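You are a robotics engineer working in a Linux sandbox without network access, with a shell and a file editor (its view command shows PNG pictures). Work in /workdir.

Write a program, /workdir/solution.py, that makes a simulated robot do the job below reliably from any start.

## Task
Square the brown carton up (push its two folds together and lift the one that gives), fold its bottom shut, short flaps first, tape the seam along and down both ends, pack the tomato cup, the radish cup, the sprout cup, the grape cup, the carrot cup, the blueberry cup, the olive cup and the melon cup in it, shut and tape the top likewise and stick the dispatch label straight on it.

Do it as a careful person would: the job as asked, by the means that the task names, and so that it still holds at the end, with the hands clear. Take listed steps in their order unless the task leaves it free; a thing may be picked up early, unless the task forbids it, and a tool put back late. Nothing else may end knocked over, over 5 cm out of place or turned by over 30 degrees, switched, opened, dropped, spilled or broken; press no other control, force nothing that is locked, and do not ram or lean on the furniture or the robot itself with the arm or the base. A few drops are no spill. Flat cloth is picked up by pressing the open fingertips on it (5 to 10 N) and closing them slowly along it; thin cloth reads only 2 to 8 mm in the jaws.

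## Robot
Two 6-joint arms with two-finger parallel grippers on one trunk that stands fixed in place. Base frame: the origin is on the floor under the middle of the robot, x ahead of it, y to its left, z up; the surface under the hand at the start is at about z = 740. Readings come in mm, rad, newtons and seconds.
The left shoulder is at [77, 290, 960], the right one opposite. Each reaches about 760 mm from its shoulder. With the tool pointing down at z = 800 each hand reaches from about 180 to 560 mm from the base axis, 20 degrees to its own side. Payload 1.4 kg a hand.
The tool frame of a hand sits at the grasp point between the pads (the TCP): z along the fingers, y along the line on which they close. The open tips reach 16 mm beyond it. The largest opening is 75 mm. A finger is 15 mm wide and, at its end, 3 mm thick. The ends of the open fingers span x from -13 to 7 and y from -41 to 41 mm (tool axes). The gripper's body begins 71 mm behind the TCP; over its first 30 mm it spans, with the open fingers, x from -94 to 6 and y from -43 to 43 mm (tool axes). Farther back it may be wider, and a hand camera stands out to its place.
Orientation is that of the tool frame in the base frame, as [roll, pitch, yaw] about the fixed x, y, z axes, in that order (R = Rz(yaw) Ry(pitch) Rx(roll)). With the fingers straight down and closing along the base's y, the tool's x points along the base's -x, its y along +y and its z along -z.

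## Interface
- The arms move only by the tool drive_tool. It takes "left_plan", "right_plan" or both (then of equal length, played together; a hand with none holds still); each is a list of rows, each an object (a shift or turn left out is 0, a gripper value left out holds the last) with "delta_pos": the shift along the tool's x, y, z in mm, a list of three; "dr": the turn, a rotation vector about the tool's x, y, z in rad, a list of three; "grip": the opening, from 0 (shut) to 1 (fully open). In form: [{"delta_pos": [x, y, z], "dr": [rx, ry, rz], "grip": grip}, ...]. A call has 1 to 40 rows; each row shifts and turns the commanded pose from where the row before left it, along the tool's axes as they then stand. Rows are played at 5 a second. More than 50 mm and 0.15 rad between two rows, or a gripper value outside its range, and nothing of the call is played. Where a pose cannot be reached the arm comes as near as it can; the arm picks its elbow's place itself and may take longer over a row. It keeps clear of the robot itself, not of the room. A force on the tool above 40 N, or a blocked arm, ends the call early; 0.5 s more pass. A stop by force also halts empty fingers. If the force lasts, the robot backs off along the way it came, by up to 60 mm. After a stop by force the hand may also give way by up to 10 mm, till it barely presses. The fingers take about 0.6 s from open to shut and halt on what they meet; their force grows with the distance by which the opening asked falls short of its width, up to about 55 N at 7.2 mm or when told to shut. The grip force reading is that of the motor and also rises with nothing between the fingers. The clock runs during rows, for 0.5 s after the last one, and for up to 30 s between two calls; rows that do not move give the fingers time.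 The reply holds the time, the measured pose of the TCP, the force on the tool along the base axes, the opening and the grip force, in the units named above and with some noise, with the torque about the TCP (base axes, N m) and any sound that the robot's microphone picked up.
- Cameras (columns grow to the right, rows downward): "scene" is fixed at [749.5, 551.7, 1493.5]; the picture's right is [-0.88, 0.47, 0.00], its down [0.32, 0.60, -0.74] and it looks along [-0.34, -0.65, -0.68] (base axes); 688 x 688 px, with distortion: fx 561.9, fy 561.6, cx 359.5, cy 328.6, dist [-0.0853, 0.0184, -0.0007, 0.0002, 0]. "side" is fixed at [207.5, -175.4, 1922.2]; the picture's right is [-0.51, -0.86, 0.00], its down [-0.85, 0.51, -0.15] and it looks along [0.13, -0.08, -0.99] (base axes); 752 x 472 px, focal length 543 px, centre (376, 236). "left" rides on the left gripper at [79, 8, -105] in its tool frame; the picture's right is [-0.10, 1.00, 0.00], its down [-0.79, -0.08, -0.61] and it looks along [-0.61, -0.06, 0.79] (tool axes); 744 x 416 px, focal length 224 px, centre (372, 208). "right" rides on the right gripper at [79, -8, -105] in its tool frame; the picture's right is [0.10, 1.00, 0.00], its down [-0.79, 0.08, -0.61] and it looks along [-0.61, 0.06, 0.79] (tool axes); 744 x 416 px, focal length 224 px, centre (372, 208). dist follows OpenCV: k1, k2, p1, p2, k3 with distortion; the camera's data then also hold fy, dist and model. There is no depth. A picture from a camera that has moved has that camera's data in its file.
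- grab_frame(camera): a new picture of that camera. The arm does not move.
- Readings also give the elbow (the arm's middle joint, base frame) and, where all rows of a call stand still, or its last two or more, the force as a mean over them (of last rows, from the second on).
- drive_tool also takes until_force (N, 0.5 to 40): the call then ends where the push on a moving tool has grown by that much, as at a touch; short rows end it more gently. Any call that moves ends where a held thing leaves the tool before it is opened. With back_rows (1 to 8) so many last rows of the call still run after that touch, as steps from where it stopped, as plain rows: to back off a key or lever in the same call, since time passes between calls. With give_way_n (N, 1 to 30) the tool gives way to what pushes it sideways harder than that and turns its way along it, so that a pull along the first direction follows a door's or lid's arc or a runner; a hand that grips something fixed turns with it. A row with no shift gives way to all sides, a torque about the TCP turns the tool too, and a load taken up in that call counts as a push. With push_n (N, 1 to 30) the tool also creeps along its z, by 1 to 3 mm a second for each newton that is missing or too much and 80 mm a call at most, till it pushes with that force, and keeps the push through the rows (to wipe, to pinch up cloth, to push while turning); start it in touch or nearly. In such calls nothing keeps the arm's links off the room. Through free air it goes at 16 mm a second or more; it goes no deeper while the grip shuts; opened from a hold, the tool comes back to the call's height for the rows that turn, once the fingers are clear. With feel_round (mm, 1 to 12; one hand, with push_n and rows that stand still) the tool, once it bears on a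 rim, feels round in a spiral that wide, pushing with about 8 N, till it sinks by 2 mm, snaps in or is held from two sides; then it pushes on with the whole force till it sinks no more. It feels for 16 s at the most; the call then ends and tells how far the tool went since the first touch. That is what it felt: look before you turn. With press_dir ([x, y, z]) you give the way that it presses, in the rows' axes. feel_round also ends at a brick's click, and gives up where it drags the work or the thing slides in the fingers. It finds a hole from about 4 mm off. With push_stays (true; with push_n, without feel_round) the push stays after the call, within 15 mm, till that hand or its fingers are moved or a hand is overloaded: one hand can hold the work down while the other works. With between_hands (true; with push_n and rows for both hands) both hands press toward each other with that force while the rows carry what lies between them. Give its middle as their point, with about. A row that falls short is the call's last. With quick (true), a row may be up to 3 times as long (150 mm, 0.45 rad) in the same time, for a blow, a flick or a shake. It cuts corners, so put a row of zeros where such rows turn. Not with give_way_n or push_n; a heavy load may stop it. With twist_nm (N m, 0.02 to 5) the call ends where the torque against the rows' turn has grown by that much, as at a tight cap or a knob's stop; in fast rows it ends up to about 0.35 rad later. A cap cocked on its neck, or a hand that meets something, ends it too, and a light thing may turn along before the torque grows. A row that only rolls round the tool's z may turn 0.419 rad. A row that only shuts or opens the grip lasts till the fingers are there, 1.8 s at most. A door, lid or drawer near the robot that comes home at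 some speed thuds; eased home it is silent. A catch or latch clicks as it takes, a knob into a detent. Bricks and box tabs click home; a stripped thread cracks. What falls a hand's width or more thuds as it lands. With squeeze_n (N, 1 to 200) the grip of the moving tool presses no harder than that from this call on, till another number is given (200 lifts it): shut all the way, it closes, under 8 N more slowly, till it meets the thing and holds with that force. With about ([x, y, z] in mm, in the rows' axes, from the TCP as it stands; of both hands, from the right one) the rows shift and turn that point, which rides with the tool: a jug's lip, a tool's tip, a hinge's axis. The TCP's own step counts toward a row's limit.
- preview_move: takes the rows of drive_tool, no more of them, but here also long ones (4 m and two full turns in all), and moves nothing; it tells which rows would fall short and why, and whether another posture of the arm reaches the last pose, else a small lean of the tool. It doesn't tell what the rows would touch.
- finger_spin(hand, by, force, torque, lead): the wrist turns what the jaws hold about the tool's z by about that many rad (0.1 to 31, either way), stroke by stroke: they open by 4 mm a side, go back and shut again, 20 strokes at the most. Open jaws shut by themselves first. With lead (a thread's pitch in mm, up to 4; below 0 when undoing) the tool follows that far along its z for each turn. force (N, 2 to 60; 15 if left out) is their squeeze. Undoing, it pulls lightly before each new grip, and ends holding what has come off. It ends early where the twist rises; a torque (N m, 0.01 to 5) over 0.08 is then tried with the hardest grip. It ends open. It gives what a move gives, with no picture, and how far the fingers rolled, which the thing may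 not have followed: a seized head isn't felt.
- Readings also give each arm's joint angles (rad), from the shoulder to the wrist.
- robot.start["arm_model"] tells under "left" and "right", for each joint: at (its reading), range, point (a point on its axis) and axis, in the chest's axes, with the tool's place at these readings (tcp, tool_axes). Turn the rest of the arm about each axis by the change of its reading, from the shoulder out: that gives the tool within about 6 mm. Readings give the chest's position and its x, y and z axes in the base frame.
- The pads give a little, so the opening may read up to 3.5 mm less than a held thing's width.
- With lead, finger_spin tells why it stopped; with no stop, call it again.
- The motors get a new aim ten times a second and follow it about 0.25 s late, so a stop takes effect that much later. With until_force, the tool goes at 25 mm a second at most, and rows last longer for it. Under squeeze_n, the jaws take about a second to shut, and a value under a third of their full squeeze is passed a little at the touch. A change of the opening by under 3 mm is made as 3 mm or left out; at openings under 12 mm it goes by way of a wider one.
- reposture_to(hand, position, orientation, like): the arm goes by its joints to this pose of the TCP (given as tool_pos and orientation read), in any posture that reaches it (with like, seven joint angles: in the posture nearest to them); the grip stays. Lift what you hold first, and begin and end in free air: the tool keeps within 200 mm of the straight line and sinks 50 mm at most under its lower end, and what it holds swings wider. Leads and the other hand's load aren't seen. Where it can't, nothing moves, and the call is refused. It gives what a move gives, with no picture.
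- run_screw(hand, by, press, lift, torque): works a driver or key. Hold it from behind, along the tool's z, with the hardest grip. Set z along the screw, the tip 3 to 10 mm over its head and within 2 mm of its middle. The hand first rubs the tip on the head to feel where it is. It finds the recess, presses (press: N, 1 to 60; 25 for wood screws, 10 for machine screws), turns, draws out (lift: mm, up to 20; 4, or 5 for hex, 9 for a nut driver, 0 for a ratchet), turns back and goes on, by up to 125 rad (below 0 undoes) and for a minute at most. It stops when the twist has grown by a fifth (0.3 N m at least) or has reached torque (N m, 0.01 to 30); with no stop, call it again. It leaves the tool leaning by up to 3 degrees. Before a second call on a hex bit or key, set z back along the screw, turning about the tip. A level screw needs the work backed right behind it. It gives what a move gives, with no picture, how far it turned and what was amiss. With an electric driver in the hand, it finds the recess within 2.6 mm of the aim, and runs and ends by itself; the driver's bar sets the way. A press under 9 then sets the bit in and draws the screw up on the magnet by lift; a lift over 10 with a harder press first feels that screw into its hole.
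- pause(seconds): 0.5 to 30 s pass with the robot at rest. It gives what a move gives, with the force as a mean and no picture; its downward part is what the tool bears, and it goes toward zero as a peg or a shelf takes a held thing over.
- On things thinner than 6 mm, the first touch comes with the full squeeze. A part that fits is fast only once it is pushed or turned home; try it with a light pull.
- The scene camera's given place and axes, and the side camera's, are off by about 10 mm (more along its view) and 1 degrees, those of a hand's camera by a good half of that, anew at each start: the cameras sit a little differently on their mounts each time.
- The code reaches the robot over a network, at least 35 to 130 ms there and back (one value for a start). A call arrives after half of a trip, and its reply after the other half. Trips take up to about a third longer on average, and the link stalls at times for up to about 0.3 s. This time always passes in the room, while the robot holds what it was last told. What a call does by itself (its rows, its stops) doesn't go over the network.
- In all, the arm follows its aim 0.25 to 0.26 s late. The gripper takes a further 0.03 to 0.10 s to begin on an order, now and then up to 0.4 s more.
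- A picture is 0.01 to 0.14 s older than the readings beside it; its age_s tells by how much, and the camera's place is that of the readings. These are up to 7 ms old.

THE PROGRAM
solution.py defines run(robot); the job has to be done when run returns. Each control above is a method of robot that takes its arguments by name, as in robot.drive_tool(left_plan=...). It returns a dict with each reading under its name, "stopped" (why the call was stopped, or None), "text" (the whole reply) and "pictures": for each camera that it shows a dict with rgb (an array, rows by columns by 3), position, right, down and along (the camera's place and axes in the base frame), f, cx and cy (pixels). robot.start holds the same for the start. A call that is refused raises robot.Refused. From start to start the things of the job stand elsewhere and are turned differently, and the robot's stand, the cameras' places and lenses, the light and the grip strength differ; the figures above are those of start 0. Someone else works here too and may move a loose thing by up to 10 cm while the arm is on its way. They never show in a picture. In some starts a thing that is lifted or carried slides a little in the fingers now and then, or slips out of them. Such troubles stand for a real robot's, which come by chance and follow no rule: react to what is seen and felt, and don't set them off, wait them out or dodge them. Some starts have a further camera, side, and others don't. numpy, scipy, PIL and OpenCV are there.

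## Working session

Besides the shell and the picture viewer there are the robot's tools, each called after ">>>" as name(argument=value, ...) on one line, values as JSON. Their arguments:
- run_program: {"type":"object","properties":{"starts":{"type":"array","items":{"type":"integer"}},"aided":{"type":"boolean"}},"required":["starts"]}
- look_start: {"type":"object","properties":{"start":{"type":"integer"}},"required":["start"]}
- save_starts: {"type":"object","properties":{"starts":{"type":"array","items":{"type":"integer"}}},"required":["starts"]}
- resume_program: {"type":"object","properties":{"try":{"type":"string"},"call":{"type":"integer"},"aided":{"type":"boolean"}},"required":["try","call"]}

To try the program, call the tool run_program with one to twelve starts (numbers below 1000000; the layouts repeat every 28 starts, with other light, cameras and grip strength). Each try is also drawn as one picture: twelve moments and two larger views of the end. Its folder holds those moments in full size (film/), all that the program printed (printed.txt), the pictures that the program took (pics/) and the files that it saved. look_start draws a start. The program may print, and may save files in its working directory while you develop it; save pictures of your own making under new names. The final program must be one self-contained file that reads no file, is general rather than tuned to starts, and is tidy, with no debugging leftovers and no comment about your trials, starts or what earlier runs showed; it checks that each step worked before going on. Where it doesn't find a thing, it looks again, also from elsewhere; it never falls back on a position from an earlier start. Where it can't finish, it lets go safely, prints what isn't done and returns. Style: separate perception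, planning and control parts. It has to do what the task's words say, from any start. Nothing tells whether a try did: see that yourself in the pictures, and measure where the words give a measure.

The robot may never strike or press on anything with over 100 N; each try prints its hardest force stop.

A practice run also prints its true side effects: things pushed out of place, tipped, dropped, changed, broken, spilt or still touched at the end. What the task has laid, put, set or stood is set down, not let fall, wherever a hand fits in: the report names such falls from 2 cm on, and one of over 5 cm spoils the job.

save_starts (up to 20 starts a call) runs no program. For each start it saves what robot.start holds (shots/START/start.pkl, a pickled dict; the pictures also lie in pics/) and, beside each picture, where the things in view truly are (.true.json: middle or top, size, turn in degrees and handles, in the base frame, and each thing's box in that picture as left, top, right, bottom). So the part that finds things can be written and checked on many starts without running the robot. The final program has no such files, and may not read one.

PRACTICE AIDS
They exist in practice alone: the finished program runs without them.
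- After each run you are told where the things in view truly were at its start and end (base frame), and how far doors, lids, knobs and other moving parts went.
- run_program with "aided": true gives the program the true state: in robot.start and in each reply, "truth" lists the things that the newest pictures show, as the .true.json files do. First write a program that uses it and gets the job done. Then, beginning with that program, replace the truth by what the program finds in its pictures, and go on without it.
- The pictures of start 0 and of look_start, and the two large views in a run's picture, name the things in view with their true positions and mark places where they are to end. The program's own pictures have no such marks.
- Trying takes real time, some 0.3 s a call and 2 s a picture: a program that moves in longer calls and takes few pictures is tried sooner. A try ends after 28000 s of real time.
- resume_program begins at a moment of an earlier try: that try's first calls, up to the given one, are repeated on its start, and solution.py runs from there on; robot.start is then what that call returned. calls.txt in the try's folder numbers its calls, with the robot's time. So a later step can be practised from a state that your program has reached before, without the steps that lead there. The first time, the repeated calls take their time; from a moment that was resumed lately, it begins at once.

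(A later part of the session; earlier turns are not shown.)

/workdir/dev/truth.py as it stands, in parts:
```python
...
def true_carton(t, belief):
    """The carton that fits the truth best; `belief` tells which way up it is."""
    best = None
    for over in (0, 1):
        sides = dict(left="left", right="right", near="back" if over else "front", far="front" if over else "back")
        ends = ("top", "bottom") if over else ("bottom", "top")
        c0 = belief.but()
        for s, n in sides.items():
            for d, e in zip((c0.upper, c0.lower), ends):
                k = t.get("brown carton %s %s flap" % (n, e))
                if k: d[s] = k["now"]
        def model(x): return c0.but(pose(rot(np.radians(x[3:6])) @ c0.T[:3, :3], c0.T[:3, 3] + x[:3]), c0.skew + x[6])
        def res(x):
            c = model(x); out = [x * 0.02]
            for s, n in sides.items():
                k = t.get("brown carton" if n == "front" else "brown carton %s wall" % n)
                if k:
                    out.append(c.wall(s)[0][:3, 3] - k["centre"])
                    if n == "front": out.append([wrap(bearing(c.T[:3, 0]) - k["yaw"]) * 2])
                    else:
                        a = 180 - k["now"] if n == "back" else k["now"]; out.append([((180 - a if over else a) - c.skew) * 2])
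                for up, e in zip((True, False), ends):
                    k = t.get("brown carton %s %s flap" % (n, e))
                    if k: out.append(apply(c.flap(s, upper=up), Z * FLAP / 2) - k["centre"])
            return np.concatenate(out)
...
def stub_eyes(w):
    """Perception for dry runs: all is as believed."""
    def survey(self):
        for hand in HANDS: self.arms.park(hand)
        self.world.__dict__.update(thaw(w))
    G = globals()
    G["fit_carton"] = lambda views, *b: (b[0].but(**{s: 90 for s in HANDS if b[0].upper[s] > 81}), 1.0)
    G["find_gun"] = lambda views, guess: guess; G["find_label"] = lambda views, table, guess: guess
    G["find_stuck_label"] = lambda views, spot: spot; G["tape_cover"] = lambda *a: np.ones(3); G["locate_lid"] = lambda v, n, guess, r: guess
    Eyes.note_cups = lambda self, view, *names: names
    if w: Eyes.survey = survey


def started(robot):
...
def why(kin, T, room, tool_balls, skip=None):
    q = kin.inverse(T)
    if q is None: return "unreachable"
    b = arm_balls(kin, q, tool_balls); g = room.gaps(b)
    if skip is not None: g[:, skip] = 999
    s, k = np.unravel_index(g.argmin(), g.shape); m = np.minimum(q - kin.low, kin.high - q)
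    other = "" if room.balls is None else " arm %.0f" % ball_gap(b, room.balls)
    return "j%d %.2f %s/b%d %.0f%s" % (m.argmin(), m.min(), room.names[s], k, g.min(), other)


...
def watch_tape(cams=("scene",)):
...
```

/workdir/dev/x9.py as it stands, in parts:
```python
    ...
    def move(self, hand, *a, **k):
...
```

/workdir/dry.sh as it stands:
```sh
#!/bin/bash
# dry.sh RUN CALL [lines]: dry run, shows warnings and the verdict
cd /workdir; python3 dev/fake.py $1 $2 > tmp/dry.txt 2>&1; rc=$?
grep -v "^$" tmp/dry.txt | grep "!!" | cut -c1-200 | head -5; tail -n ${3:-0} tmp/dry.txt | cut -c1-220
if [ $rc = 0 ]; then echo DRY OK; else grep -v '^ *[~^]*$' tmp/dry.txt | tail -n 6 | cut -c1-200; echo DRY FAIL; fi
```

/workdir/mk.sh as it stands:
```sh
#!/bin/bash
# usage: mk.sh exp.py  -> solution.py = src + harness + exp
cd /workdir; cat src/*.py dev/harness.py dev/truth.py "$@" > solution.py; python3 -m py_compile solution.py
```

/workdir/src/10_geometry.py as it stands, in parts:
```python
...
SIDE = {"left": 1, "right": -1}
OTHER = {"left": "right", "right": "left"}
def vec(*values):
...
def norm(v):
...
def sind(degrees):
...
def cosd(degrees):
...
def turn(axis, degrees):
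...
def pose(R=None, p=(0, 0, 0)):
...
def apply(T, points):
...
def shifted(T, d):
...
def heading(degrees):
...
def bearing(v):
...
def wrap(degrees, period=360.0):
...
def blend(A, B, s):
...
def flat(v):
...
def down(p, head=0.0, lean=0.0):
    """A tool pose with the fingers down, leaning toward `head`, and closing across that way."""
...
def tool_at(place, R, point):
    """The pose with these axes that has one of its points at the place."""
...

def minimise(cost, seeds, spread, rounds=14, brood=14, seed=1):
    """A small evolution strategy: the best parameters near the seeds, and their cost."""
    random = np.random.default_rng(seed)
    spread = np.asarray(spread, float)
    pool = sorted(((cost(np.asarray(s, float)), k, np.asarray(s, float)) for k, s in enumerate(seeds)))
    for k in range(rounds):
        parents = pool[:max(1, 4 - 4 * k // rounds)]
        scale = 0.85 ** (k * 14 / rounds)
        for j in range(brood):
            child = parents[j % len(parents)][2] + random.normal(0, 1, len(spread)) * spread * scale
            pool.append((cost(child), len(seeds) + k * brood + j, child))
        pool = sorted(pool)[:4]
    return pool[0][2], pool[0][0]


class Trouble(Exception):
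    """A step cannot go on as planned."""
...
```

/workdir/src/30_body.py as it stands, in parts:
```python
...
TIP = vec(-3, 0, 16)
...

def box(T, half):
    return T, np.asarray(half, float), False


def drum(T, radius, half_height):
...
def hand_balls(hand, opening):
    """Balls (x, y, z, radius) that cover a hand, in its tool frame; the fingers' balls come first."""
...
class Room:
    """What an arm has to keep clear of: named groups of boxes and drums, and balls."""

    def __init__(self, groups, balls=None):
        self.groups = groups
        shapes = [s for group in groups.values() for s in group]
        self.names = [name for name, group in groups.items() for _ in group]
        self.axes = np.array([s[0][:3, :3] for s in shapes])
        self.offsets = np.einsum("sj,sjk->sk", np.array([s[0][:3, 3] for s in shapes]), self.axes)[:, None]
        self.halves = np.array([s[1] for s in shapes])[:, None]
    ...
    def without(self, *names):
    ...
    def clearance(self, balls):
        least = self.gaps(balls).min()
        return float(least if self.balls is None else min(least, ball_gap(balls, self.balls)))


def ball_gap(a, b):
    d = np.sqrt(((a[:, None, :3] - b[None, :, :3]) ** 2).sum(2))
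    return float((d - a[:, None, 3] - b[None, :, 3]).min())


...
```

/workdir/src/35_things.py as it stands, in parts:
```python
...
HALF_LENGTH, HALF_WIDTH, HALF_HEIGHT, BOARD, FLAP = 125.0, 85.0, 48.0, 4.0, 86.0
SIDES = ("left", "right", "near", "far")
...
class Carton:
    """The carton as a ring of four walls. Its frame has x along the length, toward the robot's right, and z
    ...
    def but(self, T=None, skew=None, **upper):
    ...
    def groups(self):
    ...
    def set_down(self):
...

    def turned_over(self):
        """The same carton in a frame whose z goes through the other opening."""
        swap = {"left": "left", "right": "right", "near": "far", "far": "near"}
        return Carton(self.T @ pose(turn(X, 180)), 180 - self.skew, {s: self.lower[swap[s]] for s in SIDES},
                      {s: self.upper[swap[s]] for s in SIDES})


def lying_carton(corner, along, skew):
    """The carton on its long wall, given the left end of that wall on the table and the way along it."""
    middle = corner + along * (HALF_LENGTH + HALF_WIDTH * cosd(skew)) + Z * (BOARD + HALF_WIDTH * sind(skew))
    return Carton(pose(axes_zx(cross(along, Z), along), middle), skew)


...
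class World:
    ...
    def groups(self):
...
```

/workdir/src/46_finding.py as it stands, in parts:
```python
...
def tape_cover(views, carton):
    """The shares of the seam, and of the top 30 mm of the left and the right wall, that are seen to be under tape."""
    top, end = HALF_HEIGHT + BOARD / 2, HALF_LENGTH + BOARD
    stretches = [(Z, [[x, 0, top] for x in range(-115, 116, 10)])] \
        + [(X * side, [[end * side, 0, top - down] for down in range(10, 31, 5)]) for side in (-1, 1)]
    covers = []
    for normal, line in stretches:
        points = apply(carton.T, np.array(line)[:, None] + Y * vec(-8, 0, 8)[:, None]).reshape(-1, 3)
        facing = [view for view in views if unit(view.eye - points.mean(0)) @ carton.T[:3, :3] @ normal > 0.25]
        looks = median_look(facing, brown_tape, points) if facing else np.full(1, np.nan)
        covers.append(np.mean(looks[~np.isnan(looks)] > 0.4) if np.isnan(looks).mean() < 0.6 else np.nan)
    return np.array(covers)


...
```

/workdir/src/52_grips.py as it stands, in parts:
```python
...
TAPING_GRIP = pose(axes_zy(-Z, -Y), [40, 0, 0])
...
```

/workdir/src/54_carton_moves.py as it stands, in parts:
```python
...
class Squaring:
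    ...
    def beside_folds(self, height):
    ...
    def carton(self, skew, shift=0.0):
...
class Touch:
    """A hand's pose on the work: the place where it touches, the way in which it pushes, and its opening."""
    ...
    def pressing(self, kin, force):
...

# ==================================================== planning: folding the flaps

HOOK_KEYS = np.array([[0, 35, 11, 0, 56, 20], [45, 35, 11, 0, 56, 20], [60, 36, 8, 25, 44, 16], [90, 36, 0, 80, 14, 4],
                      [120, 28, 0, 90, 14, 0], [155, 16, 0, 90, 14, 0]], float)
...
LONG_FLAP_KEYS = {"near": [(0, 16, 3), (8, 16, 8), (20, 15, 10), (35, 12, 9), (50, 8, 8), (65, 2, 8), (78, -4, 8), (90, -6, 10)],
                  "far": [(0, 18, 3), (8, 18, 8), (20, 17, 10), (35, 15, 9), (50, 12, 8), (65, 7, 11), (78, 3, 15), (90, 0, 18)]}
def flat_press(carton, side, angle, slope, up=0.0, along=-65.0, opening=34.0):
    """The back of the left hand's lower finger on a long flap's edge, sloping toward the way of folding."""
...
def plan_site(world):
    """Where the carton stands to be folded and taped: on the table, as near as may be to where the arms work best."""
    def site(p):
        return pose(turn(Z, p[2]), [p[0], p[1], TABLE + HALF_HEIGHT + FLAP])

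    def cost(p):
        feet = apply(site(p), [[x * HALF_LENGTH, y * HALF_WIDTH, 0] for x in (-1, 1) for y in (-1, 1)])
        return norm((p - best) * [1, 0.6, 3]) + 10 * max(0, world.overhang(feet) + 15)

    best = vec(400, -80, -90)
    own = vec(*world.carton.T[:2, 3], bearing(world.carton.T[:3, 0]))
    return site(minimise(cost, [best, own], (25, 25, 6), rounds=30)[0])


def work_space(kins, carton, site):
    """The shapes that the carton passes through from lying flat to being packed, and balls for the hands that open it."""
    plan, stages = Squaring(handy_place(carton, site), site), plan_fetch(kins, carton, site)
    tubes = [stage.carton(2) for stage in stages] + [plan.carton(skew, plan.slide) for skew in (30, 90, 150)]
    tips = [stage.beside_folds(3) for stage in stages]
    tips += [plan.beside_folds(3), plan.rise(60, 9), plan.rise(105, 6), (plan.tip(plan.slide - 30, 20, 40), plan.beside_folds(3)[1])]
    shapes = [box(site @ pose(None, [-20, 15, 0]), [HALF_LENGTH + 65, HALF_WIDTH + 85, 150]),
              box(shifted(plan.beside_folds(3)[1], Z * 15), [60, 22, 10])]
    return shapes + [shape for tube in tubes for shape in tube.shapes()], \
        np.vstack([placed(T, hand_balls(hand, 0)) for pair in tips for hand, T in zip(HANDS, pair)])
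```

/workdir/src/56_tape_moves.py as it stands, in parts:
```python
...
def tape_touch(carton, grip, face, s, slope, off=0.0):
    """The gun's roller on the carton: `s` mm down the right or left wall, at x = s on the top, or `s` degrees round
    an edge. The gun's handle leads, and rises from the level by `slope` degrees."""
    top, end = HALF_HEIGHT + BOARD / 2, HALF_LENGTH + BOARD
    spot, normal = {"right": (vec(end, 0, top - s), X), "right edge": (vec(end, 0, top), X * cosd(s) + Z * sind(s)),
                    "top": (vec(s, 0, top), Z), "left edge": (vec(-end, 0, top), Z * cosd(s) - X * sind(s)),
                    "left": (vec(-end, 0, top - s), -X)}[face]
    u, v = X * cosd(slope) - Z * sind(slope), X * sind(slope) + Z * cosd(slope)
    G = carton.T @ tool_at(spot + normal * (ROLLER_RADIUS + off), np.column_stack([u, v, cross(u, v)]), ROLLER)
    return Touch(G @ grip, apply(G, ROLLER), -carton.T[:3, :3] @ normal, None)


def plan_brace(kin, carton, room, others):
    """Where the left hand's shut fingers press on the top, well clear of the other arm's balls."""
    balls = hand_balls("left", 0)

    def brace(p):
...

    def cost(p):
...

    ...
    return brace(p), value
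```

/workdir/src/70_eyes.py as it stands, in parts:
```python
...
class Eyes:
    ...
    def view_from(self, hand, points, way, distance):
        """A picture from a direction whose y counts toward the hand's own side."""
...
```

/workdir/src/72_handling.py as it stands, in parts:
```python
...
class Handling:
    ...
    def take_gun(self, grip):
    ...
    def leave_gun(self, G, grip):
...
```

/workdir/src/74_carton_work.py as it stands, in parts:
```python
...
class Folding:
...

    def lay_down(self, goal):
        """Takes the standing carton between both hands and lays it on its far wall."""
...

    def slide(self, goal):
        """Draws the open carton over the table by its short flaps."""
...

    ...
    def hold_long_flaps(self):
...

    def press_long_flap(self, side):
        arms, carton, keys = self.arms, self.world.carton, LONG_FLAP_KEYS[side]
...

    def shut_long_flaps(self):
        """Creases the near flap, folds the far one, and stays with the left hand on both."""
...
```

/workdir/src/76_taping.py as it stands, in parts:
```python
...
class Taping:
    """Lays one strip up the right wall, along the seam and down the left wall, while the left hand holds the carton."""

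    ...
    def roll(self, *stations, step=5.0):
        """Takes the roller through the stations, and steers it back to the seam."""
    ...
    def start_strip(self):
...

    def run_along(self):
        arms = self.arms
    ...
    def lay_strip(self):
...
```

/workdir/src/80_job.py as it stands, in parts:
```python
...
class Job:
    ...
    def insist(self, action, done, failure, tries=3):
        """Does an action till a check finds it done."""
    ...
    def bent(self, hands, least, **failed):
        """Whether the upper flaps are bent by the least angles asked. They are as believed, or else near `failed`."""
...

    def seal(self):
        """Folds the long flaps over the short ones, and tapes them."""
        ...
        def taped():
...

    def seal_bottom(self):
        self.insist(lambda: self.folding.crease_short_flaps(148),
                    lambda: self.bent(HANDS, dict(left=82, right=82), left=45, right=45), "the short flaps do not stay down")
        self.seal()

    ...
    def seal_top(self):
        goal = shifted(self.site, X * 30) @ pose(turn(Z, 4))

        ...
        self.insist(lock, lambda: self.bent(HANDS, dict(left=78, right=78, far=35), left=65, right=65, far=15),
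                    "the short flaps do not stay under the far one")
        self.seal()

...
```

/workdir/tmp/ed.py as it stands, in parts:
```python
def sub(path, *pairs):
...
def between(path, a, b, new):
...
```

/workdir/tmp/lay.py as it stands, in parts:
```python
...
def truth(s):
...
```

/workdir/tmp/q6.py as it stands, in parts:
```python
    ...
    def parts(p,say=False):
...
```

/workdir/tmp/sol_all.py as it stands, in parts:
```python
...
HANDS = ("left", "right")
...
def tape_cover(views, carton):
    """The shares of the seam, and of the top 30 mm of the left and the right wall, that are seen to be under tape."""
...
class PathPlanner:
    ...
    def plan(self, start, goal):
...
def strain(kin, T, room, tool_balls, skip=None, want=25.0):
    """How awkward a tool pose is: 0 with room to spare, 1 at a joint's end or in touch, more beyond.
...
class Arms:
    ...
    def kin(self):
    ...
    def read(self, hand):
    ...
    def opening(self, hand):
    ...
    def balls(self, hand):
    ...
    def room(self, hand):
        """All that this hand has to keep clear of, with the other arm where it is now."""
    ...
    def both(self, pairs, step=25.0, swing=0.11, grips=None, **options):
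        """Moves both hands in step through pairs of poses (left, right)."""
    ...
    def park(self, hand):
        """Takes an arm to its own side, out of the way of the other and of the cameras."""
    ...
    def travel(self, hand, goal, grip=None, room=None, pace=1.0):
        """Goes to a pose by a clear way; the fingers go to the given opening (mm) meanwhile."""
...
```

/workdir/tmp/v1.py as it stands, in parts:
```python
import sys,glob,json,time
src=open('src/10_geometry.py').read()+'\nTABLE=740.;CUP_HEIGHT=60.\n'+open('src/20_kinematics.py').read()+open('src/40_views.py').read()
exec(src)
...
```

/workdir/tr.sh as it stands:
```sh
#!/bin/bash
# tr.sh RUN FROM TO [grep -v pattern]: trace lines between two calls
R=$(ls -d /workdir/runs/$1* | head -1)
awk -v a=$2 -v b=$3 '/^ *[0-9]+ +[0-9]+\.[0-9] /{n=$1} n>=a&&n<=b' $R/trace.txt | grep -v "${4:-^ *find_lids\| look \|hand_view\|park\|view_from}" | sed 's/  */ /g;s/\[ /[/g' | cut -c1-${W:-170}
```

```bash
cd /workdir; W=130 ./tr.sh 107 216 250 'find_lids\| look \|hand_view\|park\|true'; W=110 ./tr.sh 107 285 312 'find_lids\| look \|hand_view\|true'
```

```text
217 403.1 stand_up:2393 R[251 -31 941] e[-1 -1 0] a0 F[-2 0 3] o54.8 
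218 404.8 stand_up:2394 R[306 -11 928] e[0 -4 -1] a0 F[-2 -3 2] o54.8 
219 406.2 stand_up:2395 R[307 -9 931] e[1 -2 2] a1 F[-1 -1 2] o2.8 
220 411.6 stand_up:2399 R[481 -24 987] e[8 0 6] a3 F[4 2 6] o2.8 
221 412.4 let_go:1936 R[481 -24 987] e[8 0 6] a3 F[4 1 5] o2.8 
222 413.6 let_go:1937 R[472 -26 979] e[-1 -2 -1] a0 F[2 1 0] o50.4 
223 415.1 stand_up:2402 R[462 -47 1027] e[1 -1 -2] a0 F[-1 -1 -3] o50.4 
 fit_carton 0.90 at [392. -77. 874.] yaw -84 pitch 0 roll 0 skew 86 up [1, 2, 1, 2] low [0, 0, 0, 0]
232 433.0 hook_short_fla:2452 L[354 67 1016] e[-2 2 0] a1 F[-2 1 0] o56.0 
233 438.6 hook_short_fla:2452 R[421 -223 1015] e[-1 -3 -1] a1 F[-3 1 0] o56.0 
234 440.2 press_through:2438 L[355 32 1013] e[-3 2 -1] a1 F[-2 3 0] o56.0 R[419 -188 1011] e[-1 -3 -1] a1 F[1 -2 1] o56.4 
235 441.4 press_through:2438 L[355 17 1010] e[-4 8 -3] a2 F[-3 6 0] o56.4 R[419 -172 1009] e[1 -7 -3] a2 F[0 -5 1] o56.4 
236 442.5 press_through:2438 L[356 3 1003] e[-2 6 -1] a1 F[-3 6 1] o56.4 R[418 -159 1003] e[0 -6 -1] a1 F[5 -5 4] o56.4 
237 443.8 press_through:2438 L[358 -10 994] e[-1 4 2] a1 F[-6 6 1] o56.0 R[416 -145 993] e[-1 -4 1] a1 F[4 -3 5] o56.0 
238 445.4 press_through:2438 L[352 -17 977] e[-2 -2 6] a1 F[-6 4 3] o44.0 R[407 -138 977] e[1 2 5] a1 F[3 0 6] o44.0 
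239 447.4 press_through:2438 L[352 -15 956] e[-4 -6 8] a3 F[-6 2 3] o28.0 R[403 -140 955] e[3 5 5] a3 F[8 2 6] o28.8 
240 449.4 press_through:2438 L[359 -7 931] e[-5 -8 7] a3 F[0 -4 4] o15.2 R[404 -145 934] e[5 8 6] a3 F[-1 2 4] o13.6 
241 450.7 press_through:2438 L[368 -1 915] e[3 -7 7] a2 F[2 -1 4] o15.2 R[395 -153 914] e[0 5 3] a2 F[3 2 3] o13.6 
242 451.7 press_through:2438 L[371 4 902] e[4 -10 8] a3 F[2 -3 3] o15.2 R[392 -158 900] e[-2 6 2] a3 F[4 3 3] o13.6 
243 452.7 press_through:2438 L[371 13 889] e[4 -10 5] a3 F[-4 1 1] o15.2 R[394 -167 889] e[-1 6 3] a3 F[-1 1 4] o13.6 
244 453.7 press_through:2438 L[370 23 881] e[3 -10 5] a3 F[-5 1 2] o15.2 R[396 -176 881] e[0 5 2] a2 F[-4 0 3] o13.6 
246 468.6 crease_short_f:2460 L[368 -7 935] e[0 1 0] a1 F[3 -4 -2] o15.2 R[400 -150 933] e[0 -2 -2] a1 F[2 0 0] o13.6 
247 470.4 crease_short_f:2461 L[362 62 1024] e[1 0 -1] a1 F[-4 0 -3] o15.2 R[407 -219 1023] e[-1 -1 -1] a0 F[0 0 0] o13.6 
 find_gun [230. -529. 769.] 24
286 545.5 take_gun:2293 R[265 -513 877] e[-2 0 -2] a0 F[2 -3 1] o51.6 
287 546.7 take_gun:2294 R[265 -514 813] e[-2 -1 -1] a0 F[0 1 2] o51.6 
288 547.5 take_gun:2295 R[266 -513 813] e[-2 -1 -1] a0 F[-1 2 1] o51.6 
 find_gun [227. -530. 769.] 24 err [-0.7 1. 0. ] -0.1
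290 549.3 take_gun:2299 R[266 -513 768] e[-2 -1 -1] a0 F[-2 0 3] o51.6 
291 550.7 take_gun:2300 R[266 -513 768] e[-1 -1 -1] a0 F[-1 0 0] o21.6 
292 552.5 take_gun:2305 R[265 -515 857] e[-2 -3 -2] a0 F[1 0 -6] o21.6 
293 558.2 start_strip:2561 R[443 -359 1019] e[-1 -3 -2] a1 F[1 0 1] o21.6 
294 559.6 roll:2554 R[440 -332 1011] e[0 -2 -3] a0 F[5 -3 -6] o21.6 
295 561.1 roll:2554 R[438 -324 1012] e[5 -18 7] a8 F[2 -7 -4] o21.6 
296 563.5 roll:2554 R[439 -312 1050] e[4 -17 2] a8 F[2 -7 -8] o21.6 heard: rip
297 565.3 roll:2554 R[441 -323 1075] e[4 -17 3] a8 F[1 -3 -8] o21.6 heard: rip
298 566.9 roll:2554 R[444 -327 1084] e[-1 -2 -2] a0 F[-1 0 -4] o21.6 
299 568.7 roll:2554 R[441 -320 1105] e[-1 -2 -1] a0 F[2 -2 -6] o21.6 
300 571.0 roll:2554 R[436 -300 1098] e[-1 -2 4] a1 F[-3 1 -6] o21.6 
301 572.8 roll:2554 R[434 -299 1094] e[3 -1 29] a6 F[0 -2 6] o21.6 heard: rip
302 575.6 roll:2554 R[428 -247 1110] e[7 0 37] a9 F[0 -2 1] o21.6 heard: rip
303 580.0 roll:2554 R[412 -156 1128] e[7 1 40] a10 F[-2 -4 3] o21.6 heard: rip, rip
304 584.6 run_along:2576 L[395 138 987] e[0 0 3] a0 F[3 -3 -1] o34.4 
305 591.1 park:1952 L[130 562 989] e[0 1 4] a0 F[0 -2 -2] o34.4 
306 596.2 roll:2554 R[389 -31 1123] e[1 -4 21] a4 F[0 -4 5] o21.6 heard: rip, rip
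307 600.2 roll:2554 R[374 65 1104] e[0 -7 13] a4 F[-2 -5 3] o21.6 heard: rip, rip, rip
308 603.8 roll:2554 R[361 146 1073] e[0 -7 10] a7 F[-1 -9 4] o21.6 heard: rip, rip
309 606.2 roll:2554 R[353 192 1047] e[0 -8 9] a8 F[-1 -10 4] o21.6 heard: rip
```

```bash
cd /workdir; cat > dev/x12.py <<'EOF'


def run(robot):
    spy, job, last = started(robot); arms = job.arms; t = job.taping
    t.bias = job.world.carton.T[:3, 1] * 0
    watch_tape()
    t.roll(("top", -122, 25, 0, 2), step=6)
    t.roll(("left edge", 45, 25, 0, 5), ("left", 5, 25, 0, 5))
    t.roll(("left", 10, 25, 0, -3))
    t.roll(("left", 30, 25, 0, -10))
    t.roll(("left", 50, 25, 0, -17))
    t.roll(("left", 68, 25, 0, -24))
    for off, s, slope in ((10, 68, 28), (50, 66, 55), (85, 64, 75), (110, 62, 86)):
        t.roll(("left", s, slope, 0, off), step=12)
        if "snap" in arms.heard: break
    job.handling.leave_gun(job.gun_rest, TAPING_GRIP)
    job.eyes.carton(*HANDS); print(tape_cover(job.eyes.views, job.world.carton))
EOF
./mk.sh dev/x12.py; ./dry.sh 107 311
```

```text
DRY OK
```

>>> resume_program(try="107_start29", call=315, aided=true)

```text
start 29: the program ran to its end; ended at 659 s after 28 calls; force stops 0; side effects: none; picture: runs/108_start29/film.png
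truly, at the start (base frame, mm): brown carton middle [335.0, -35.0, 742.0], turned -90.0 degrees; tomato cup middle [284.0, 150.0, 770.0], turned 17.0 degrees; brown carton inside top [293.0, -35.0, 828.0], turned -90.0 degrees; radish cup middle [228.0, -645.0, 770.0], turned -120.0 degrees; sprout cup middle [343.0, 353.0, 770.0], turned -63.0 degrees; grape cup middle [508.0, 279.0, 770.0], turned 29.0 degrees; carrot cup middle [512.0, -65.0, 770.0], turned -14.0 degrees; blueberry cup middle [619.0, 201.0, 770.0], turned -165.0 degrees; olive cup middle [591.0, 297.0, 770.0], turned 170.0 degrees; melon cup middle [578.0, 90.0, 770.0], turned -9.0 degrees; dispatch label middle [410.0, -575.0, 815.0], turned -90.0 degrees; brown carton left wall middle [335.0, 5.0, 749.0], turned to 2.0 degrees (shut 90.0, open 0.0); brown carton left bottom flap middle [248.0, 5.0, 749.0], turned to 0.0 degrees (shut 90.0, open 0.0); brown carton back wall middle [335.0, -205.0, 752.0], turned to 178.0 degrees (shut 90.0, open 0.0); brown carton back bottom flap middle [244.0, -205.0, 752.0], turned to 0.0 degrees (shut 90.0, open 0.0); brown carton left top flap middle [422.0, 5.0, 749.0], turned to 0.0 degrees (shut 90.0, open 0.0)
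truly, at the end (base frame, mm): brown carton middle [311.0, -113.0, 874.0], turned -82.0 degrees; tomato cup middle [249.0, 225.0, 770.0], turned 29.0 degrees; brown carton inside top [396.0, -101.0, 916.0], turned -82.0 degrees; radish cup middle [228.0, -645.0, 770.0], turned -120.0 degrees; sprout cup middle [343.0, 353.0, 770.0], turned -63.0 degrees; grape cup middle [508.0, 279.0, 770.0], turned 29.0 degrees; carrot cup middle [376.0, 225.0, 770.0], turned -3.0 degrees; blueberry cup middle [619.0, 201.0, 770.0], turned -165.0 degrees; olive cup middle [591.0, 297.0, 770.0], turned 170.0 degrees; melon cup middle [476.0, 399.0, 770.0], turned 26.0 degrees; dispatch label middle [410.0, -575.0, 815.0], turned -90.0 degrees; brown carton left bottom flap middle [385.0, -14.0, 914.0], turned to 95.7 degrees (shut 90.0, open 0.0); brown carton left wall middle [378.0, 28.0, 874.0], turned to 92.1 degrees (shut 90.0, open 0.0); brown carton front bottom flap middle [353.0, -107.0, 922.0], turned to 90.3 degrees (shut 90.0, open 0.0); brown carton right bottom flap middle [406.0, -181.0, 915.0], turned to 94.4 degrees (shut 90.0, open 0.0); brown carton back bottom flap middle [439.0, -88.0, 922.0], turned to 90.3 degrees (shut 90.0, open 0.0)
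truly, parts that move: brown carton left wall turns from 90 (shut) to 0 (open) degrees: 2 at the start, 2 to 92.8 on the way, 92.1 at the end; brown carton left bottom flap turns from 90 (shut) to 0 (open) degrees: 0 at the start, 0 to 157.9 on the way, 95.7 at the end; brown carton back wall turns from 90 (shut) to 0 (open) degrees: 178 at the start, 87.2 to 178 on the way, 87.9 at the end; brown carton back bottom flap turns from 90 (shut) to 0 (open) degrees: 0 at the start, -10.1 to 90.4 on the way, 90.3 at the end; brown carton left top flap turns from 90 (shut) to 0 (open) degrees: 0 at the start, 0 to 1.2 on the way, 1 at the end; brown carton right bottom flap turns from 90 (shut) to 0 (open) degrees: -0 at the start, -0 to 155.5 on the way, 94.4 at the end; brown carton right wall turns from 90 (shut) to 0 (open) degrees: 92.8 at the start, 86.5 to 92.8 on the way, 92.1 at the end; brown carton right top flap turns from 90 (shut) to 0 (open) degrees: -0 at the start, -0 to -0 on the way, -0 at the end
resumed at 311 off 0.3
   ('top', -122, 25, 0, 2)      read [-122.   -1.   64.] true [-121.    0.   63.] b27 c [ 1. -5.] -80 91 90 
   ('left', 5, 25, 0, 5)        read [-149.   -1.   45.] true [-147.    1.   45.] b26 c [ 1. -5.] -80 91 90 
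   ('left', 10, 25, 0, -3)      read [-142.   -0.   36.] true [-143.   -1.   33.] b27 c [ 2. -5.] -80 91 90 
   ('left', 30, 25, 0, -10)     read [-135.   -1.   17.] true [-136.   -1.   15.] b27 c [ 8. -4.] -81 91 90 
   ('left', 50, 25, 0, -17)     read [-129.    0.   -1.] true [-129.    0.   -2.] b27 c [14. -4.] -81 91 90 
   ('left', 68, 25, 0, -24)     read [-123.   -0.  -19.] true [-124.    0.  -20.] b27 c [20. -4.] -82 91 90 
   ('left', 68, 28, 0, 10)      read [-155.    2.  -20.] true [-155.    3.  -21.] b30 c [20. -4.] -82 91 90 
   ('left', 66, 55, 0, 50)      read [-195.    0.  -19.] true [-197.   -0.  -19.] b57 c [20. -4.] -82 91 90 snap
[ 1.  0. nan]
```

```bash
cd /workdir
cat src/70_eyes.py; sed -n '/^def fit_carton/,$p' src/44_outlines.py; sed -n '/^class World/,$p' src/35_things.py; grep -n "^def down" -A5 src/10*
```

```text
# ======================================================== control: looking

UNSEEN = [box(pose(None, [880, 0, 860]), [260, 900, 150])]
OVERVIEWS = {"left": [(430, 250), (520, 0), (330, 480), (680, 300)], "right": [(430, -450), (520, -150), (330, -650), (620, -500)]}


class Eyes:
    """Takes the cameras to where they see a thing, and keeps the world up to date."""

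    def __init__(self, arms):
        self.arms, self.world, self.views = arms, arms.world, []

    def fixed_views(self):
        return [view for view in map(self.arms.look, ("scene", "side")) if view]

    def hand_view(self, hand, points, eye):
        arms = self.arms
        for seed in (1, 2):
            try:
                arms.travel(hand, plan_view(arms.kin[hand], hand, arms.room(hand), arms.tool_balls(hand), points, eye,
                                            arms.joints(hand), seed))
                break
            except Slip:
                raise
            except Trouble:
                continue
        return arms.look(hand)

    def view_from(self, hand, points, way, distance):
        """A picture from a direction whose y counts toward the hand's own side."""
        return self.hand_view(hand, points, np.mean(points, axis=0) + unit(vec(*way) * vec(1, SIDE[hand], 1)) * distance)

    def overview(self, hand, spot):
        self.arms.park(OTHER[hand])
        return self.view_from(hand, [vec(*spot, TABLE) + heading(way) * 130 for way in range(0, 360, 90)], (-0.25, 0.1, 1), 400)

    def calibrate(self):
        """Each hand looks at the lids in many postures."""
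        arms, calibration = self.arms, self.arms.calibration
        for hand in HANDS:
            arms.park(OTHER[hand])
            done = []
            for count, main in ((3, True), (6, True), (3, False)):
                self.world.cups = {name: p - Z * CUP_HEIGHT for name, p in calibration.lids.items()}
                lids = np.array(list(calibration.lids.values()))
                grouped = np.linalg.norm(lids - np.median(lids, axis=0), axis=1) < 450
                lids = lids[grouped if main else ~grouped & (lids[:, 1] * SIDE[hand] > 0)]
                stops = len(lids) and plan_survey(arms.kin[hand], hand, arms.room(hand), arms.tool_balls(hand), lids, count, done, len(done))
                while stops:
                    done.append(stops.pop(int(np.argmin(np.linalg.norm(np.array(stops) - arms.joints(hand), axis=1)))))
                    with contextlib.suppress(Trouble):
                        arms.travel(hand, arms.kin[hand].forward(done[-1]))
                    calibration.add(arms.look(hand))
                calibration.solve()
                arms.recalibrated()

    def take_stock(self):
        """Finds the things in all pictures so far. Gives the names of those that are missing."""
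        world, calibration = self.world, self.arms.calibration
        calibration.refine()
        self.arms.recalibrated()
        views = calibration.views
        world.cups = {name: p - Z * CUP_HEIGHT for name, p in calibration.lids.items()}
        world.carton, world.gun = find_flat_carton(views), find_gun(views)
        if world.carton is not None:
            world.table = find_table(views, world.carton)
            world.label, world.leaflet = find_label(views, world.table), find_leaflet(views, world.table) or UNSEEN
        things = {"carton": world.carton, "tape gun": world.gun, "label": world.label}
        return [name for name in things if things[name] is None] + [name + " cup" for name in LID_COLOURS if name not in world.cups]

    def survey(self):
        arms, calibration = self.arms, self.arms.calibration
        self.world.leaflet = UNSEEN
        for hand in HANDS:
            arms.park(hand)
        for view in self.fixed_views():
            calibration.add(view)
        for hand in HANDS:
            for spot in OVERVIEWS[hand][:2]:
                calibration.add(self.overview(hand, spot))
        if len(calibration.lids) < 3:
            raise Trouble("the cups are not to be seen")
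        self.calibrate()
        if self.take_stock():
            for hand in HANDS:
                for spot in OVERVIEWS[hand][2:]:
                    calibration.add(self.overview(hand, spot))
            missing = self.take_stock()
            if missing:
                raise Trouble("not found: " + ", ".join(missing))

    def note_cups(self, view, *names):
        """Takes from a picture the places of the named cups on the table, and of others that have been moved."""
        world, found = self.world, find_lids(view)
        for name, lid in found.items():
            standing = name in world.cups and name not in world.packed
            if name in names or (standing and norm(flat(lid - world.cups[name])) > 4 * view.doubt):
                world.cups[name] = lid - Z * CUP_HEIGHT
        return found

    def fit(self, views, or_else=()):
        """Takes the carton from pictures; it may be as believed, or as one of the others. False if it is neither."""
        beliefs = [self.world.carton, *or_else]
        carton, share = fit_carton(views, *beliefs)
        if share < 0.75:
            aside = [belief.but(nudged(belief.T, [*heading(way)[:2] * 60, 0])) for belief in beliefs for way in range(0, 360, 60)]
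            carton, share = fit_carton(views, carton, *aside)
        if share > 0.6:
            self.world.carton = carton
        return share > 0.6

    def carton(self, *hands, or_else=()):
        """Looks at the carton with the fixed cameras and those of the named hands, if need be from a second place."""
        points = corners(self.world.carton.shapes())[::5]
        for way in ((-0.3, 0.55, 0.78), (-0.45, 0.3, 0.85)):
            self.views = [self.view_from(hand, points, way, 400) for hand in hands] + self.fixed_views()
            for view in self.views:
                self.note_cups(view)
            if self.fit(self.views, or_else):
                return self.world.carton
        raise Trouble("the carton is not as it should be")

    def gun(self):
        for way, distance in (((-0.25, 0, 1), 290), ((-0.3, 0.4, 0.85), 380)):
            view = self.view_from("right", apply(self.world.gun, [[-60, 0, 0], [130, 65, 20], [165, 0, 20]]), way, distance)
            found = find_gun([view] + (self.fixed_views() if distance > 300 else []), self.world.gun)
            if found is not None:
                self.world.gun = found
                return found
        raise Trouble("the tape gun is not to be seen")

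    def label(self):
        L = self.world.label
        for back, up in ((70, 200), (40, 300)):
            view = self.hand_view("right", corners(feeder_shapes(L)), L[:3, 3] - L[:3, 1] * back + Z * up)
            found = find_label([view], self.world.table, L)
            if found is not None:
                self.world.label = found
                return found
        raise Trouble("the label is not on its feeder")

    def stuck_label(self):
        spot = label_spot(self.world.carton)
        return find_stuck_label([self.view_from("left", corners([box(spot, [60, 80, 0])]), (-0.25, 0.3, 1), 260)], spot)

    def cup(self, hand, name):
        """Where a cup stands on the table, or None if it is not seen standing near its last place."""
        lid = self.world.cups[name] + Z * CUP_HEIGHT
        back = unit(flat(self.arms.kin[hand].base - lid))
        for eye in (lid + back * 130 + Z * 250, lid + back * 60 + cross(back, Z) * 60 + Z * 330):
            if name in self.note_cups(self.hand_view(hand, lid, eye), name):
                return self.world.cups[name]
        return None

    def contents(self, hand):
        """Looks into the carton from above. Gives the names of the cups that stand in it."""
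        world, floor = self.world, apply(self.world.carton.T, Z * FLOOR)
        view = self.hand_view(hand, apply(world.carton.T, [[x, y, 60] for x in (-110, 110) for y in (-70, 70)]), floor + Z * 400)
        self.fit([view] + self.fixed_views())
        lids = {name: locate_lid(view, name, world.cups[name] + Z * CUP_HEIGHT, 30) for name in world.packed}
        world.cups.update({name: lid - Z * CUP_HEIGHT for name, lid in lids.items() if lid is not None})
        return [name for name, lid in lids.items() if lid is not None]
def fit_carton(views, *beliefs):
    """The carton as the pictures show it, near the belief that fits best, and the share of its rim that was found.
    The first belief has the benefit of the doubt."""
    outlines, fits = [Outline(view, cardboard) for view in views], []
    for belief in beliefs:
        def carton(x, belief=belief):
            return belief.but(nudged(belief.T, x), belief.skew + x[3]).set_down().but(
                **{side: belief.upper[side] + change for side, change in zip(SIDES, x[4:])})

        flaps = [12.0 if 10 < belief.upper[side] < 85 else 3.0 for side in SIDES]
        x, share, evidence = fit_shapes(outlines, lambda x: carton(x).shapes(), vec(25, 25, 6, 10 if belief.skew > 5 else 0.3, *flaps))
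        fits.append((evidence - 12 * len(fits[:1]), carton(x), share))
    return max(fits, key=lambda fit: fit[0])[1:]
class World:
    def __init__(self):
        self.cups, self.carton, self.gun, self.label, self.leaflet = {}, None, None, None, []
        self.table, self.packed, self.fallen = None, [], {}

    def overhang(self, points):
        """How far the points stand out beyond the table; below 0 if they are all on it."""
        T, half, _ = self.table
        return float((np.abs(apply(inv(T), points))[..., :2] - half[:2]).max())

    def groups(self):
        out = dict(FIXED_SHAPES)
        out.update({name: [cup_shape(foot)] for name, foot in self.cups.items()})
        out.update({name: [lying_cup_shape(C)] for name, C in self.fallen.items()})
        if self.carton is not None:
            out.update(self.carton.groups())
        if self.gun is not None:
            out["gun"] = gun_shapes(self.gun)
        if self.label is not None:
            out["feeder"] = feeder_shapes(self.label)
        if self.leaflet:
            out["leaflet"] = self.leaflet
        return out


def filling(shapes):
    """Points, as balls of no size, that fill the parts of the shapes that are as low as a cup."""
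    grid = plane_grid((100, -800), (900, 700), 14.0, 0).reshape(-1, 3)
    balls = np.vstack([np.column_stack([grid + Z * (TABLE + height), np.zeros(len(grid))]) for height in (5, 30, 55)])
    return balls[Room({"shapes": shapes}).gaps(balls).min(0) < 8]
128:def down(p, head=0.0, lean=0.0):
129-    """A tool pose with the fingers down, leaning toward `head`, and closing across that way."""
130-    return pose(turn(Z, head) @ turn(Y, -lean) @ axes_zx(-Z, -X), p)
131-
132-
133-def attitude(head, pitch, roll):
```

```bash
cd /workdir; cat > tmp/e.py <<'EOF'
exec(open('/workdir/tmp/ed.py').read())
between('src/35_things.py','    def turned_over(self):','def lying_carton','''    def reframed(self, axis, skew, swap, upper, lower):
        return Carton(self.T @ pose(turn(axis, 180)), skew, *({s: flaps[swap.get(s, s)] for s in SIDES} for flaps in (upper, lower)))

    def turned_over(self):
        """The same carton in a frame whose z goes through the other opening."""
        return self.reframed(X, 180 - self.skew, {"near": "far", "far": "near"}, self.lower, self.upper)

    def turned_round(self):
        """The same carton in a frame whose x goes toward the other end."""
        return self.reframed(Z, self.skew, {"near": "far", "far": "near", **OTHER}, self.upper, self.lower)


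''')
sub('src/30_body.py',('''        return float(least if self.balls is None else min(least, ball_gap(balls, self.balls)))


def ball_gap(a, b):
    d = np.sqrt(((a[:, None, :3] - b[None, :, :3]) ** 2).sum(2))
    return float((d - a[:, None, 3] - b[None, :, 3]).min())
''','''        return float(least if self.balls is None else min(least, arm_gap(balls, self.balls)))


def arm_gap(a, b):
    """The free distance between the balls of two arms, less what the robot itself keeps round their links."""
    reach = [balls[:, 3] + np.pad(LINK_MARGINS, (len(balls) - len(LINK_MARGINS), 0)) for balls in (a, b)]
    return float((np.sqrt(((a[:, None, :3] - b[None, :, :3]) ** 2).sum(2)) - reach[0][:, None] - reach[1]).min())
'''),('''

def box(T, half):''','''LINK_MARGINS = vec(10, 10, 10, 10, 16, 28, 28, 28, 8, 8, 8)


def box(T, half):'''),('and drums, and balls.','and drums, and the other arm\'s balls.'))
sub('src/54_carton_moves.py',('''

# ==================================================== planning: folding the flaps''','''

def plan_steering(kins, carton, room, goal):
    """The touches by which two fingertips, pressed on the shut carton's top, turn and slide it to the goal."""
    last = carton.but(goal).set_down().T
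    spoke = carton.T[:3, :3].T @ heading(90 - wrap(bearing(last[:3, 0]) - bearing(carton.T[:3, 0])) / 2)
    spoke /= np.abs(spoke / [105, 72, 1]).max()
    path = [blend(carton.T, last, s) for s in np.linspace(0, 1, 7)]

    def touches(hand, head):
        places = np.array([apply(T, spoke * SIDE[hand] + Z * (HALF_HEIGHT + BOARD / 2)) for T in path])
        drags = [0.38 * way / max(norm(way), 2) for way in np.gradient(places, axis=0)]
        return [Touch(tool_at(place, down(place, head, 22)[:3, :3], TIP), place, drag - Z, 0.0)
                for place, drag in [(places[0], 0), *zip(places, drags), (places[-1], 0)]]

    def trouble(heads):
        values = []
        for pair in list(zip(*map(touches, HANDS, heads)))[1::3]:
            strains, arms = zip(*[strain(kins[hand], touch.off(15), room, hand_balls(hand, 0)) for hand, touch in zip(HANDS, pair)])
            values += [*strains, 0 if max(strains) > 5 else 1 - arm_gap(*arms) / 50]
        return max(values) + 0.3 * np.mean(values)

    heads, _ = minimise(trouble, [(left, right) for left in (-60, -30, 0) for right in (0, 30, 60)], (10, 10), rounds=5)
    return list(zip(*map(touches, HANDS, heads)))


# ==================================================== planning: folding the flaps'''),
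('''              box(shifted(plan.beside_folds(3)[1], Z * 15), [60, 22, 10])]''','''              drum(shifted(site, X * 8), 180, 150), box(shifted(plan.beside_folds(3)[1], Z * 15), [60, 22, 10])]'''))
between('src/74_carton_work.py','    def lay_down(self, goal):','    def slide(self, goal):','''    def carry_by_tips(self, plan, goal, force):
        """Presses both hands' shut tips on the carton, and leads them through the planned touches."""
        arms, carton = self.arms, self.world.carton
        stations = plan(arms.kin, carton, Room(self.world.groups()).without(*carton.groups()), goal)
        for hand, touch in zip(HANDS, stations[0]):
            arms.travel(hand, touch.off(30), grip=0)
        arms.both([[touch.off(8) for touch in stations[0]]], step=12)
        pressed = [[touch.pressing(arms.kin[hand], force) for hand, touch in zip(HANDS, touches)] for touches in stations]
        arms.both(pressed[:1], step=4)
        arms.both(pressed[1:], step=6)
        arms.both([[touch.off(distance) for touch in stations[-1]] for distance in (3, 30)], step=10)
        self.world.carton = carton.but(goal).set_down()

    def lay_down(self, goal):
        """Takes the standing carton between both hands and lays it on its far wall."""
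        self.carry_by_tips(plan_lay_down, goal, 6)
        self.world.carton = self.world.carton.turned_over()

    def steer(self, goal):
        """Turns the taped carton on the table."""
        self.carry_by_tips(plan_steering, goal, 9)

''')
sub('src/74_carton_work.py',('''    def press_long_flap(self, side):''','''    def hold_again(self):
        angle, slope, _ = LONG_FLAP_KEYS["far"][-1]
        self.arms.travel("left", flat_press(self.world.carton, "far", angle, slope, 40).T, grip=34)
        self.hold_long_flaps()

    def press_long_flap(self, side):'''))
between('src/76_taping.py','    def run_along(self):',None,'''    def lay_strip(self, whole):
        """Up the right wall and onto the top, or along the whole of it. The left hand gives way as the gun comes."""
        arms, stations = self.arms, ((0, 70), (-50, 62), (-85, 57), (-112, 55)) if whole else ((45, 80),)
        self.start_strip()
        lifted = shifted(arms.read("left"), Z * 15)
        arms.move("left", lifted, shifted(lifted, Z * 35 - self.world.carton.T[:3, 0] * 150), step=12)
        arms.park("left")
        for station in stations:
            self.roll(("top", *station, 9), step=6)
        self.cut(*stations[-1])

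    def cut(self, x, slope):
        """Lifts the gun till the tape parts."""
        for off in (8, 55, 95, 120):
            self.roll(("top", x, slope + (92 - slope) * min(1, off / 95), 0, off), step=10)
            if "snap" in self.arms.heard and off > 50:
                break
''')
sub('src/76_taping.py',('Lays one strip up the right wall, along the seam and down the left wall, while the left hand holds the carton.','Lays a strip up the right wall and along the seam, while the left hand holds the carton.'))
between('src/56_tape_moves.py','    """The gun\'s roller on the carton','    u, v = X','''    """The gun's roller on the carton: `s` mm down the right wall, `s` degrees round its edge, or at x = s on the top.
    The gun's handle leads, and rises from the level by `slope` degrees."""
    top, end = HALF_HEIGHT + BOARD / 2, HALF_LENGTH + BOARD
    spot, normal = {"right": (vec(end, 0, top - s), X), "right edge": (vec(end, 0, top), X * cosd(s) + Z * sind(s)),
                    "top": (vec(s, 0, top), Z)}[face]
''')
s=open('/workdir/src/56_tape_moves.py').read(); open('/workdir/src/56_tape_moves.py','w').write(s[:s.index('\n\ndef plan_brace')])
between('src/46_finding.py','    """The shares of the seam, and of the top 30','    covers = []','''    """The shares of the seam, and of the top 30 mm of the right wall, that are seen to be under tape."""
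    top, end = HALF_HEIGHT + BOARD / 2, HALF_LENGTH + BOARD
    stretches = [(Z, [[x, 0, top] for x in range(-105, 116, 10)]), (X, [[end, 0, top - down] for down in range(10, 31, 5)])]
''')
sub('src/70_eyes.py',('''    def gun(self):''','''    def taped(self):
        """Whether the carton, just seen, has tape along its seam and down its right wall."""
        carton = self.world.carton
        wall = self.view_from("right", apply(carton.T, [[HALF_LENGTH, 0, 0], [HALF_LENGTH, 0, HALF_HEIGHT]]), (-0.3, 0.8, 0.5), 230)
        return not (tape_cover([*self.views, wall], carton) < [0.85, 0.6]).any()

    def gun(self):'''))
between('src/80_job.py','    def seal(self):','    def seal_bottom(self):','''    def tape(self, hold, whole):
        def lay():
            self.arms.park("right")
            hold()
            if not self.bent(["right"], dict(near=80, far=80), near=55, far=55):
                raise Trouble("the long flaps are not shut")
            self.handling.take_gun(TAPING_GRIP)
            self.taping.lay_strip(whole)
            self.handling.leave_gun(self.gun_rest, TAPING_GRIP)

        self.insist(lay, lambda: self.bent(HANDS, dict(near=80, far=80), near=55, far=55) and self.eyes.taped(),
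                    "the tape is not along the seam and down the end")

    def steer(self, goal, far, angle):
        def there():
            on_the_way = [before.but(blend(before.T, goal, s)).set_down() for s in (0, 0.25, 0.5, 0.75)]
            return lies_near(self.eyes.carton(*HANDS, or_else=on_the_way).T, goal, far, angle)

        before = self.world.carton
        self.insist(lambda: self.folding.steer(goal), there, "the carton does not turn on the table")

    def seal(self, site):
        """Folds the long flaps over the short ones, and tapes the seam from both ends: only the right end can be
        taped with the carton held, so the carton is turned round in between."""
        def fold():
            shut = min(self.world.carton.upper.values()) > 80
            self.folding.hold_again() if shut else self.folding.shut_long_flaps()

        self.tape(fold, True)
        self.steer(site @ pose(turn(Z, 90)), 35, 15)
        self.world.carton = self.world.carton.turned_round()
        self.steer(site, 18, 5)
        self.tape(fold, False)

''')
sub('src/80_job.py',('''"the short flaps do not stay down")
        self.seal()''','''"the short flaps do not stay down")
        self.seal(self.site)'''),('''"the short flaps do not stay under the far one")
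        self.seal()''','''"the short flaps do not stay under the far one")
        self.seal(goal)'''))
sub('src/10_geometry.py',('def minimise(','''def lies_near(T, goal, far, angle):
    """Whether a thing on the table is within so many mm and degrees of a place."""
    return norm(flat(T[:3, 3] - goal[:3, 3])) < far and abs(wrap(bearing(T[:3, 0]) - bearing(goal[:3, 0]))) < angle


def minimise('''))
sub('src/54_carton_moves.py',('best = vec(400, -80, -90)','best = vec(410, -82, -88)'))
sub('src/80_job.py',('goal = shifted(self.site, X * 30) @ pose(turn(Z, 4))','goal = shifted(self.site, X * 20) @ pose(turn(Z, 2))'))
sub('dev/truth.py',('''    for over in (0, 1):
        sides = dict(left="left", right="right", near="back" if over else "front", far="front" if over else "back")
''','''    for over, rnd in ((0, 0), (1, 0), (0, 1), (1, 1)):
        sides = dict(left="right" if rnd else "left", right="left" if rnd else "right", near="back" if over != rnd else "front", far="front" if over != rnd else "back")
'''),('''wrap(bearing(c.T[:3, 0]) - k["yaw"]) * 2''','''wrap(bearing(c.T[:3, 0]) - k["yaw"] + 180 * rnd) * 2'''),('np.ones(3)','np.ones(2)'),('ball_gap(b, room.balls)','arm_gap(b, room.balls)'))
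EOF
python3 tmp/e.py; grep -n "ball_gap" src/* dev/fake.py dev/truth.py dev/harness.py | cut -c1-160; sed -n 14,42p dev/fake.py | cut -c1-220
```

```text
        else:
            self.kin={h:Kinematics(state,h) for h in HANDS}
            self.T={h:pose(Rotation.from_euler('xyz',state[h+'_orientation']).as_matrix(),state[h+'_tool_pos']) for h in HANDS}
    def grab_frame(self,camera):
        p=self.pics[camera]
        if camera not in HANDS and self.s['t']>60: p=dict(p,rgb=p['rgb']*0+90)
        if camera in HANDS:
            T=pose(Rotation.from_euler('xyz',self.s[camera+'_orientation']).as_matrix(),self.s[camera+'_tool_pos'])@camera_mount(camera)
            p=dict(p,position=T[:3,3],right=T[:3,0],down=T[:3,1],along=T[:3,2],rgb=p['rgb']*0+90)
        return dict(self.s,truth=self.tr,pictures={camera:p})
    def pause(self,**k): return dict(self.s)
    def reposture_to(self,**k): return dict(self.s)
    def drive_tool(self,**k):
        txt=''
        for h in HANDS:
            m=9
            for r in k.get(h+'_plan',[]):
                assert norm(r['delta_pos'])<=50 and norm(r['dr'])<=0.15,r
                self.T[h]=self.T[h]@pose(rot(r['dr']),r['delta_pos']); q=self.kin[h].inverse(self.T[h])
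                if self.kin[h].margin(q)<m: m=self.kin[h].margin(q); w=q
                if 'grip' in r: self.s[h+'_opening']=r['grip']*75 or next((HELD[f.name] for f in traceback.extract_stack()[::-1][:7] if f.name in HELD),0)
                if q is not None: self.s[h+'_joint angles']=np.insert(q,2,0).tolist()
            if m<0.04: txt+=f'!! {h} margin {m:.2f} q={np.round(w,2).tolist() if w is not None else None}\n'
            if h+'_plan' in k: self.s[h+'_tool_pos']=self.T[h][:3,3].tolist(); self.s[h+'_orientation']=Rotation.from_matrix(self.T[h][:3,:3]).as_euler('xyz').tolist(); self.s[h+'_ft_force']=[0,0,0]
            self.s['t']+=0.25+0.2*len(k.get(h+'_plan',[]))/(1+('left_plan' in k and 'right_plan' in k))
        self.s.update(text=txt,stopped=None); return dict(self.s)
def make(a,b):
    if a=='start':
        st=pickle.load(open(f'/workdir/shots/{b}/start.pkl','rb')); f=Fake(st,list(truth(int(b)).values()),st['pictures']); f.world=pickle.load(open('/workdir/tmp/worlds.pkl','rb'))[int(b)]; return f
```

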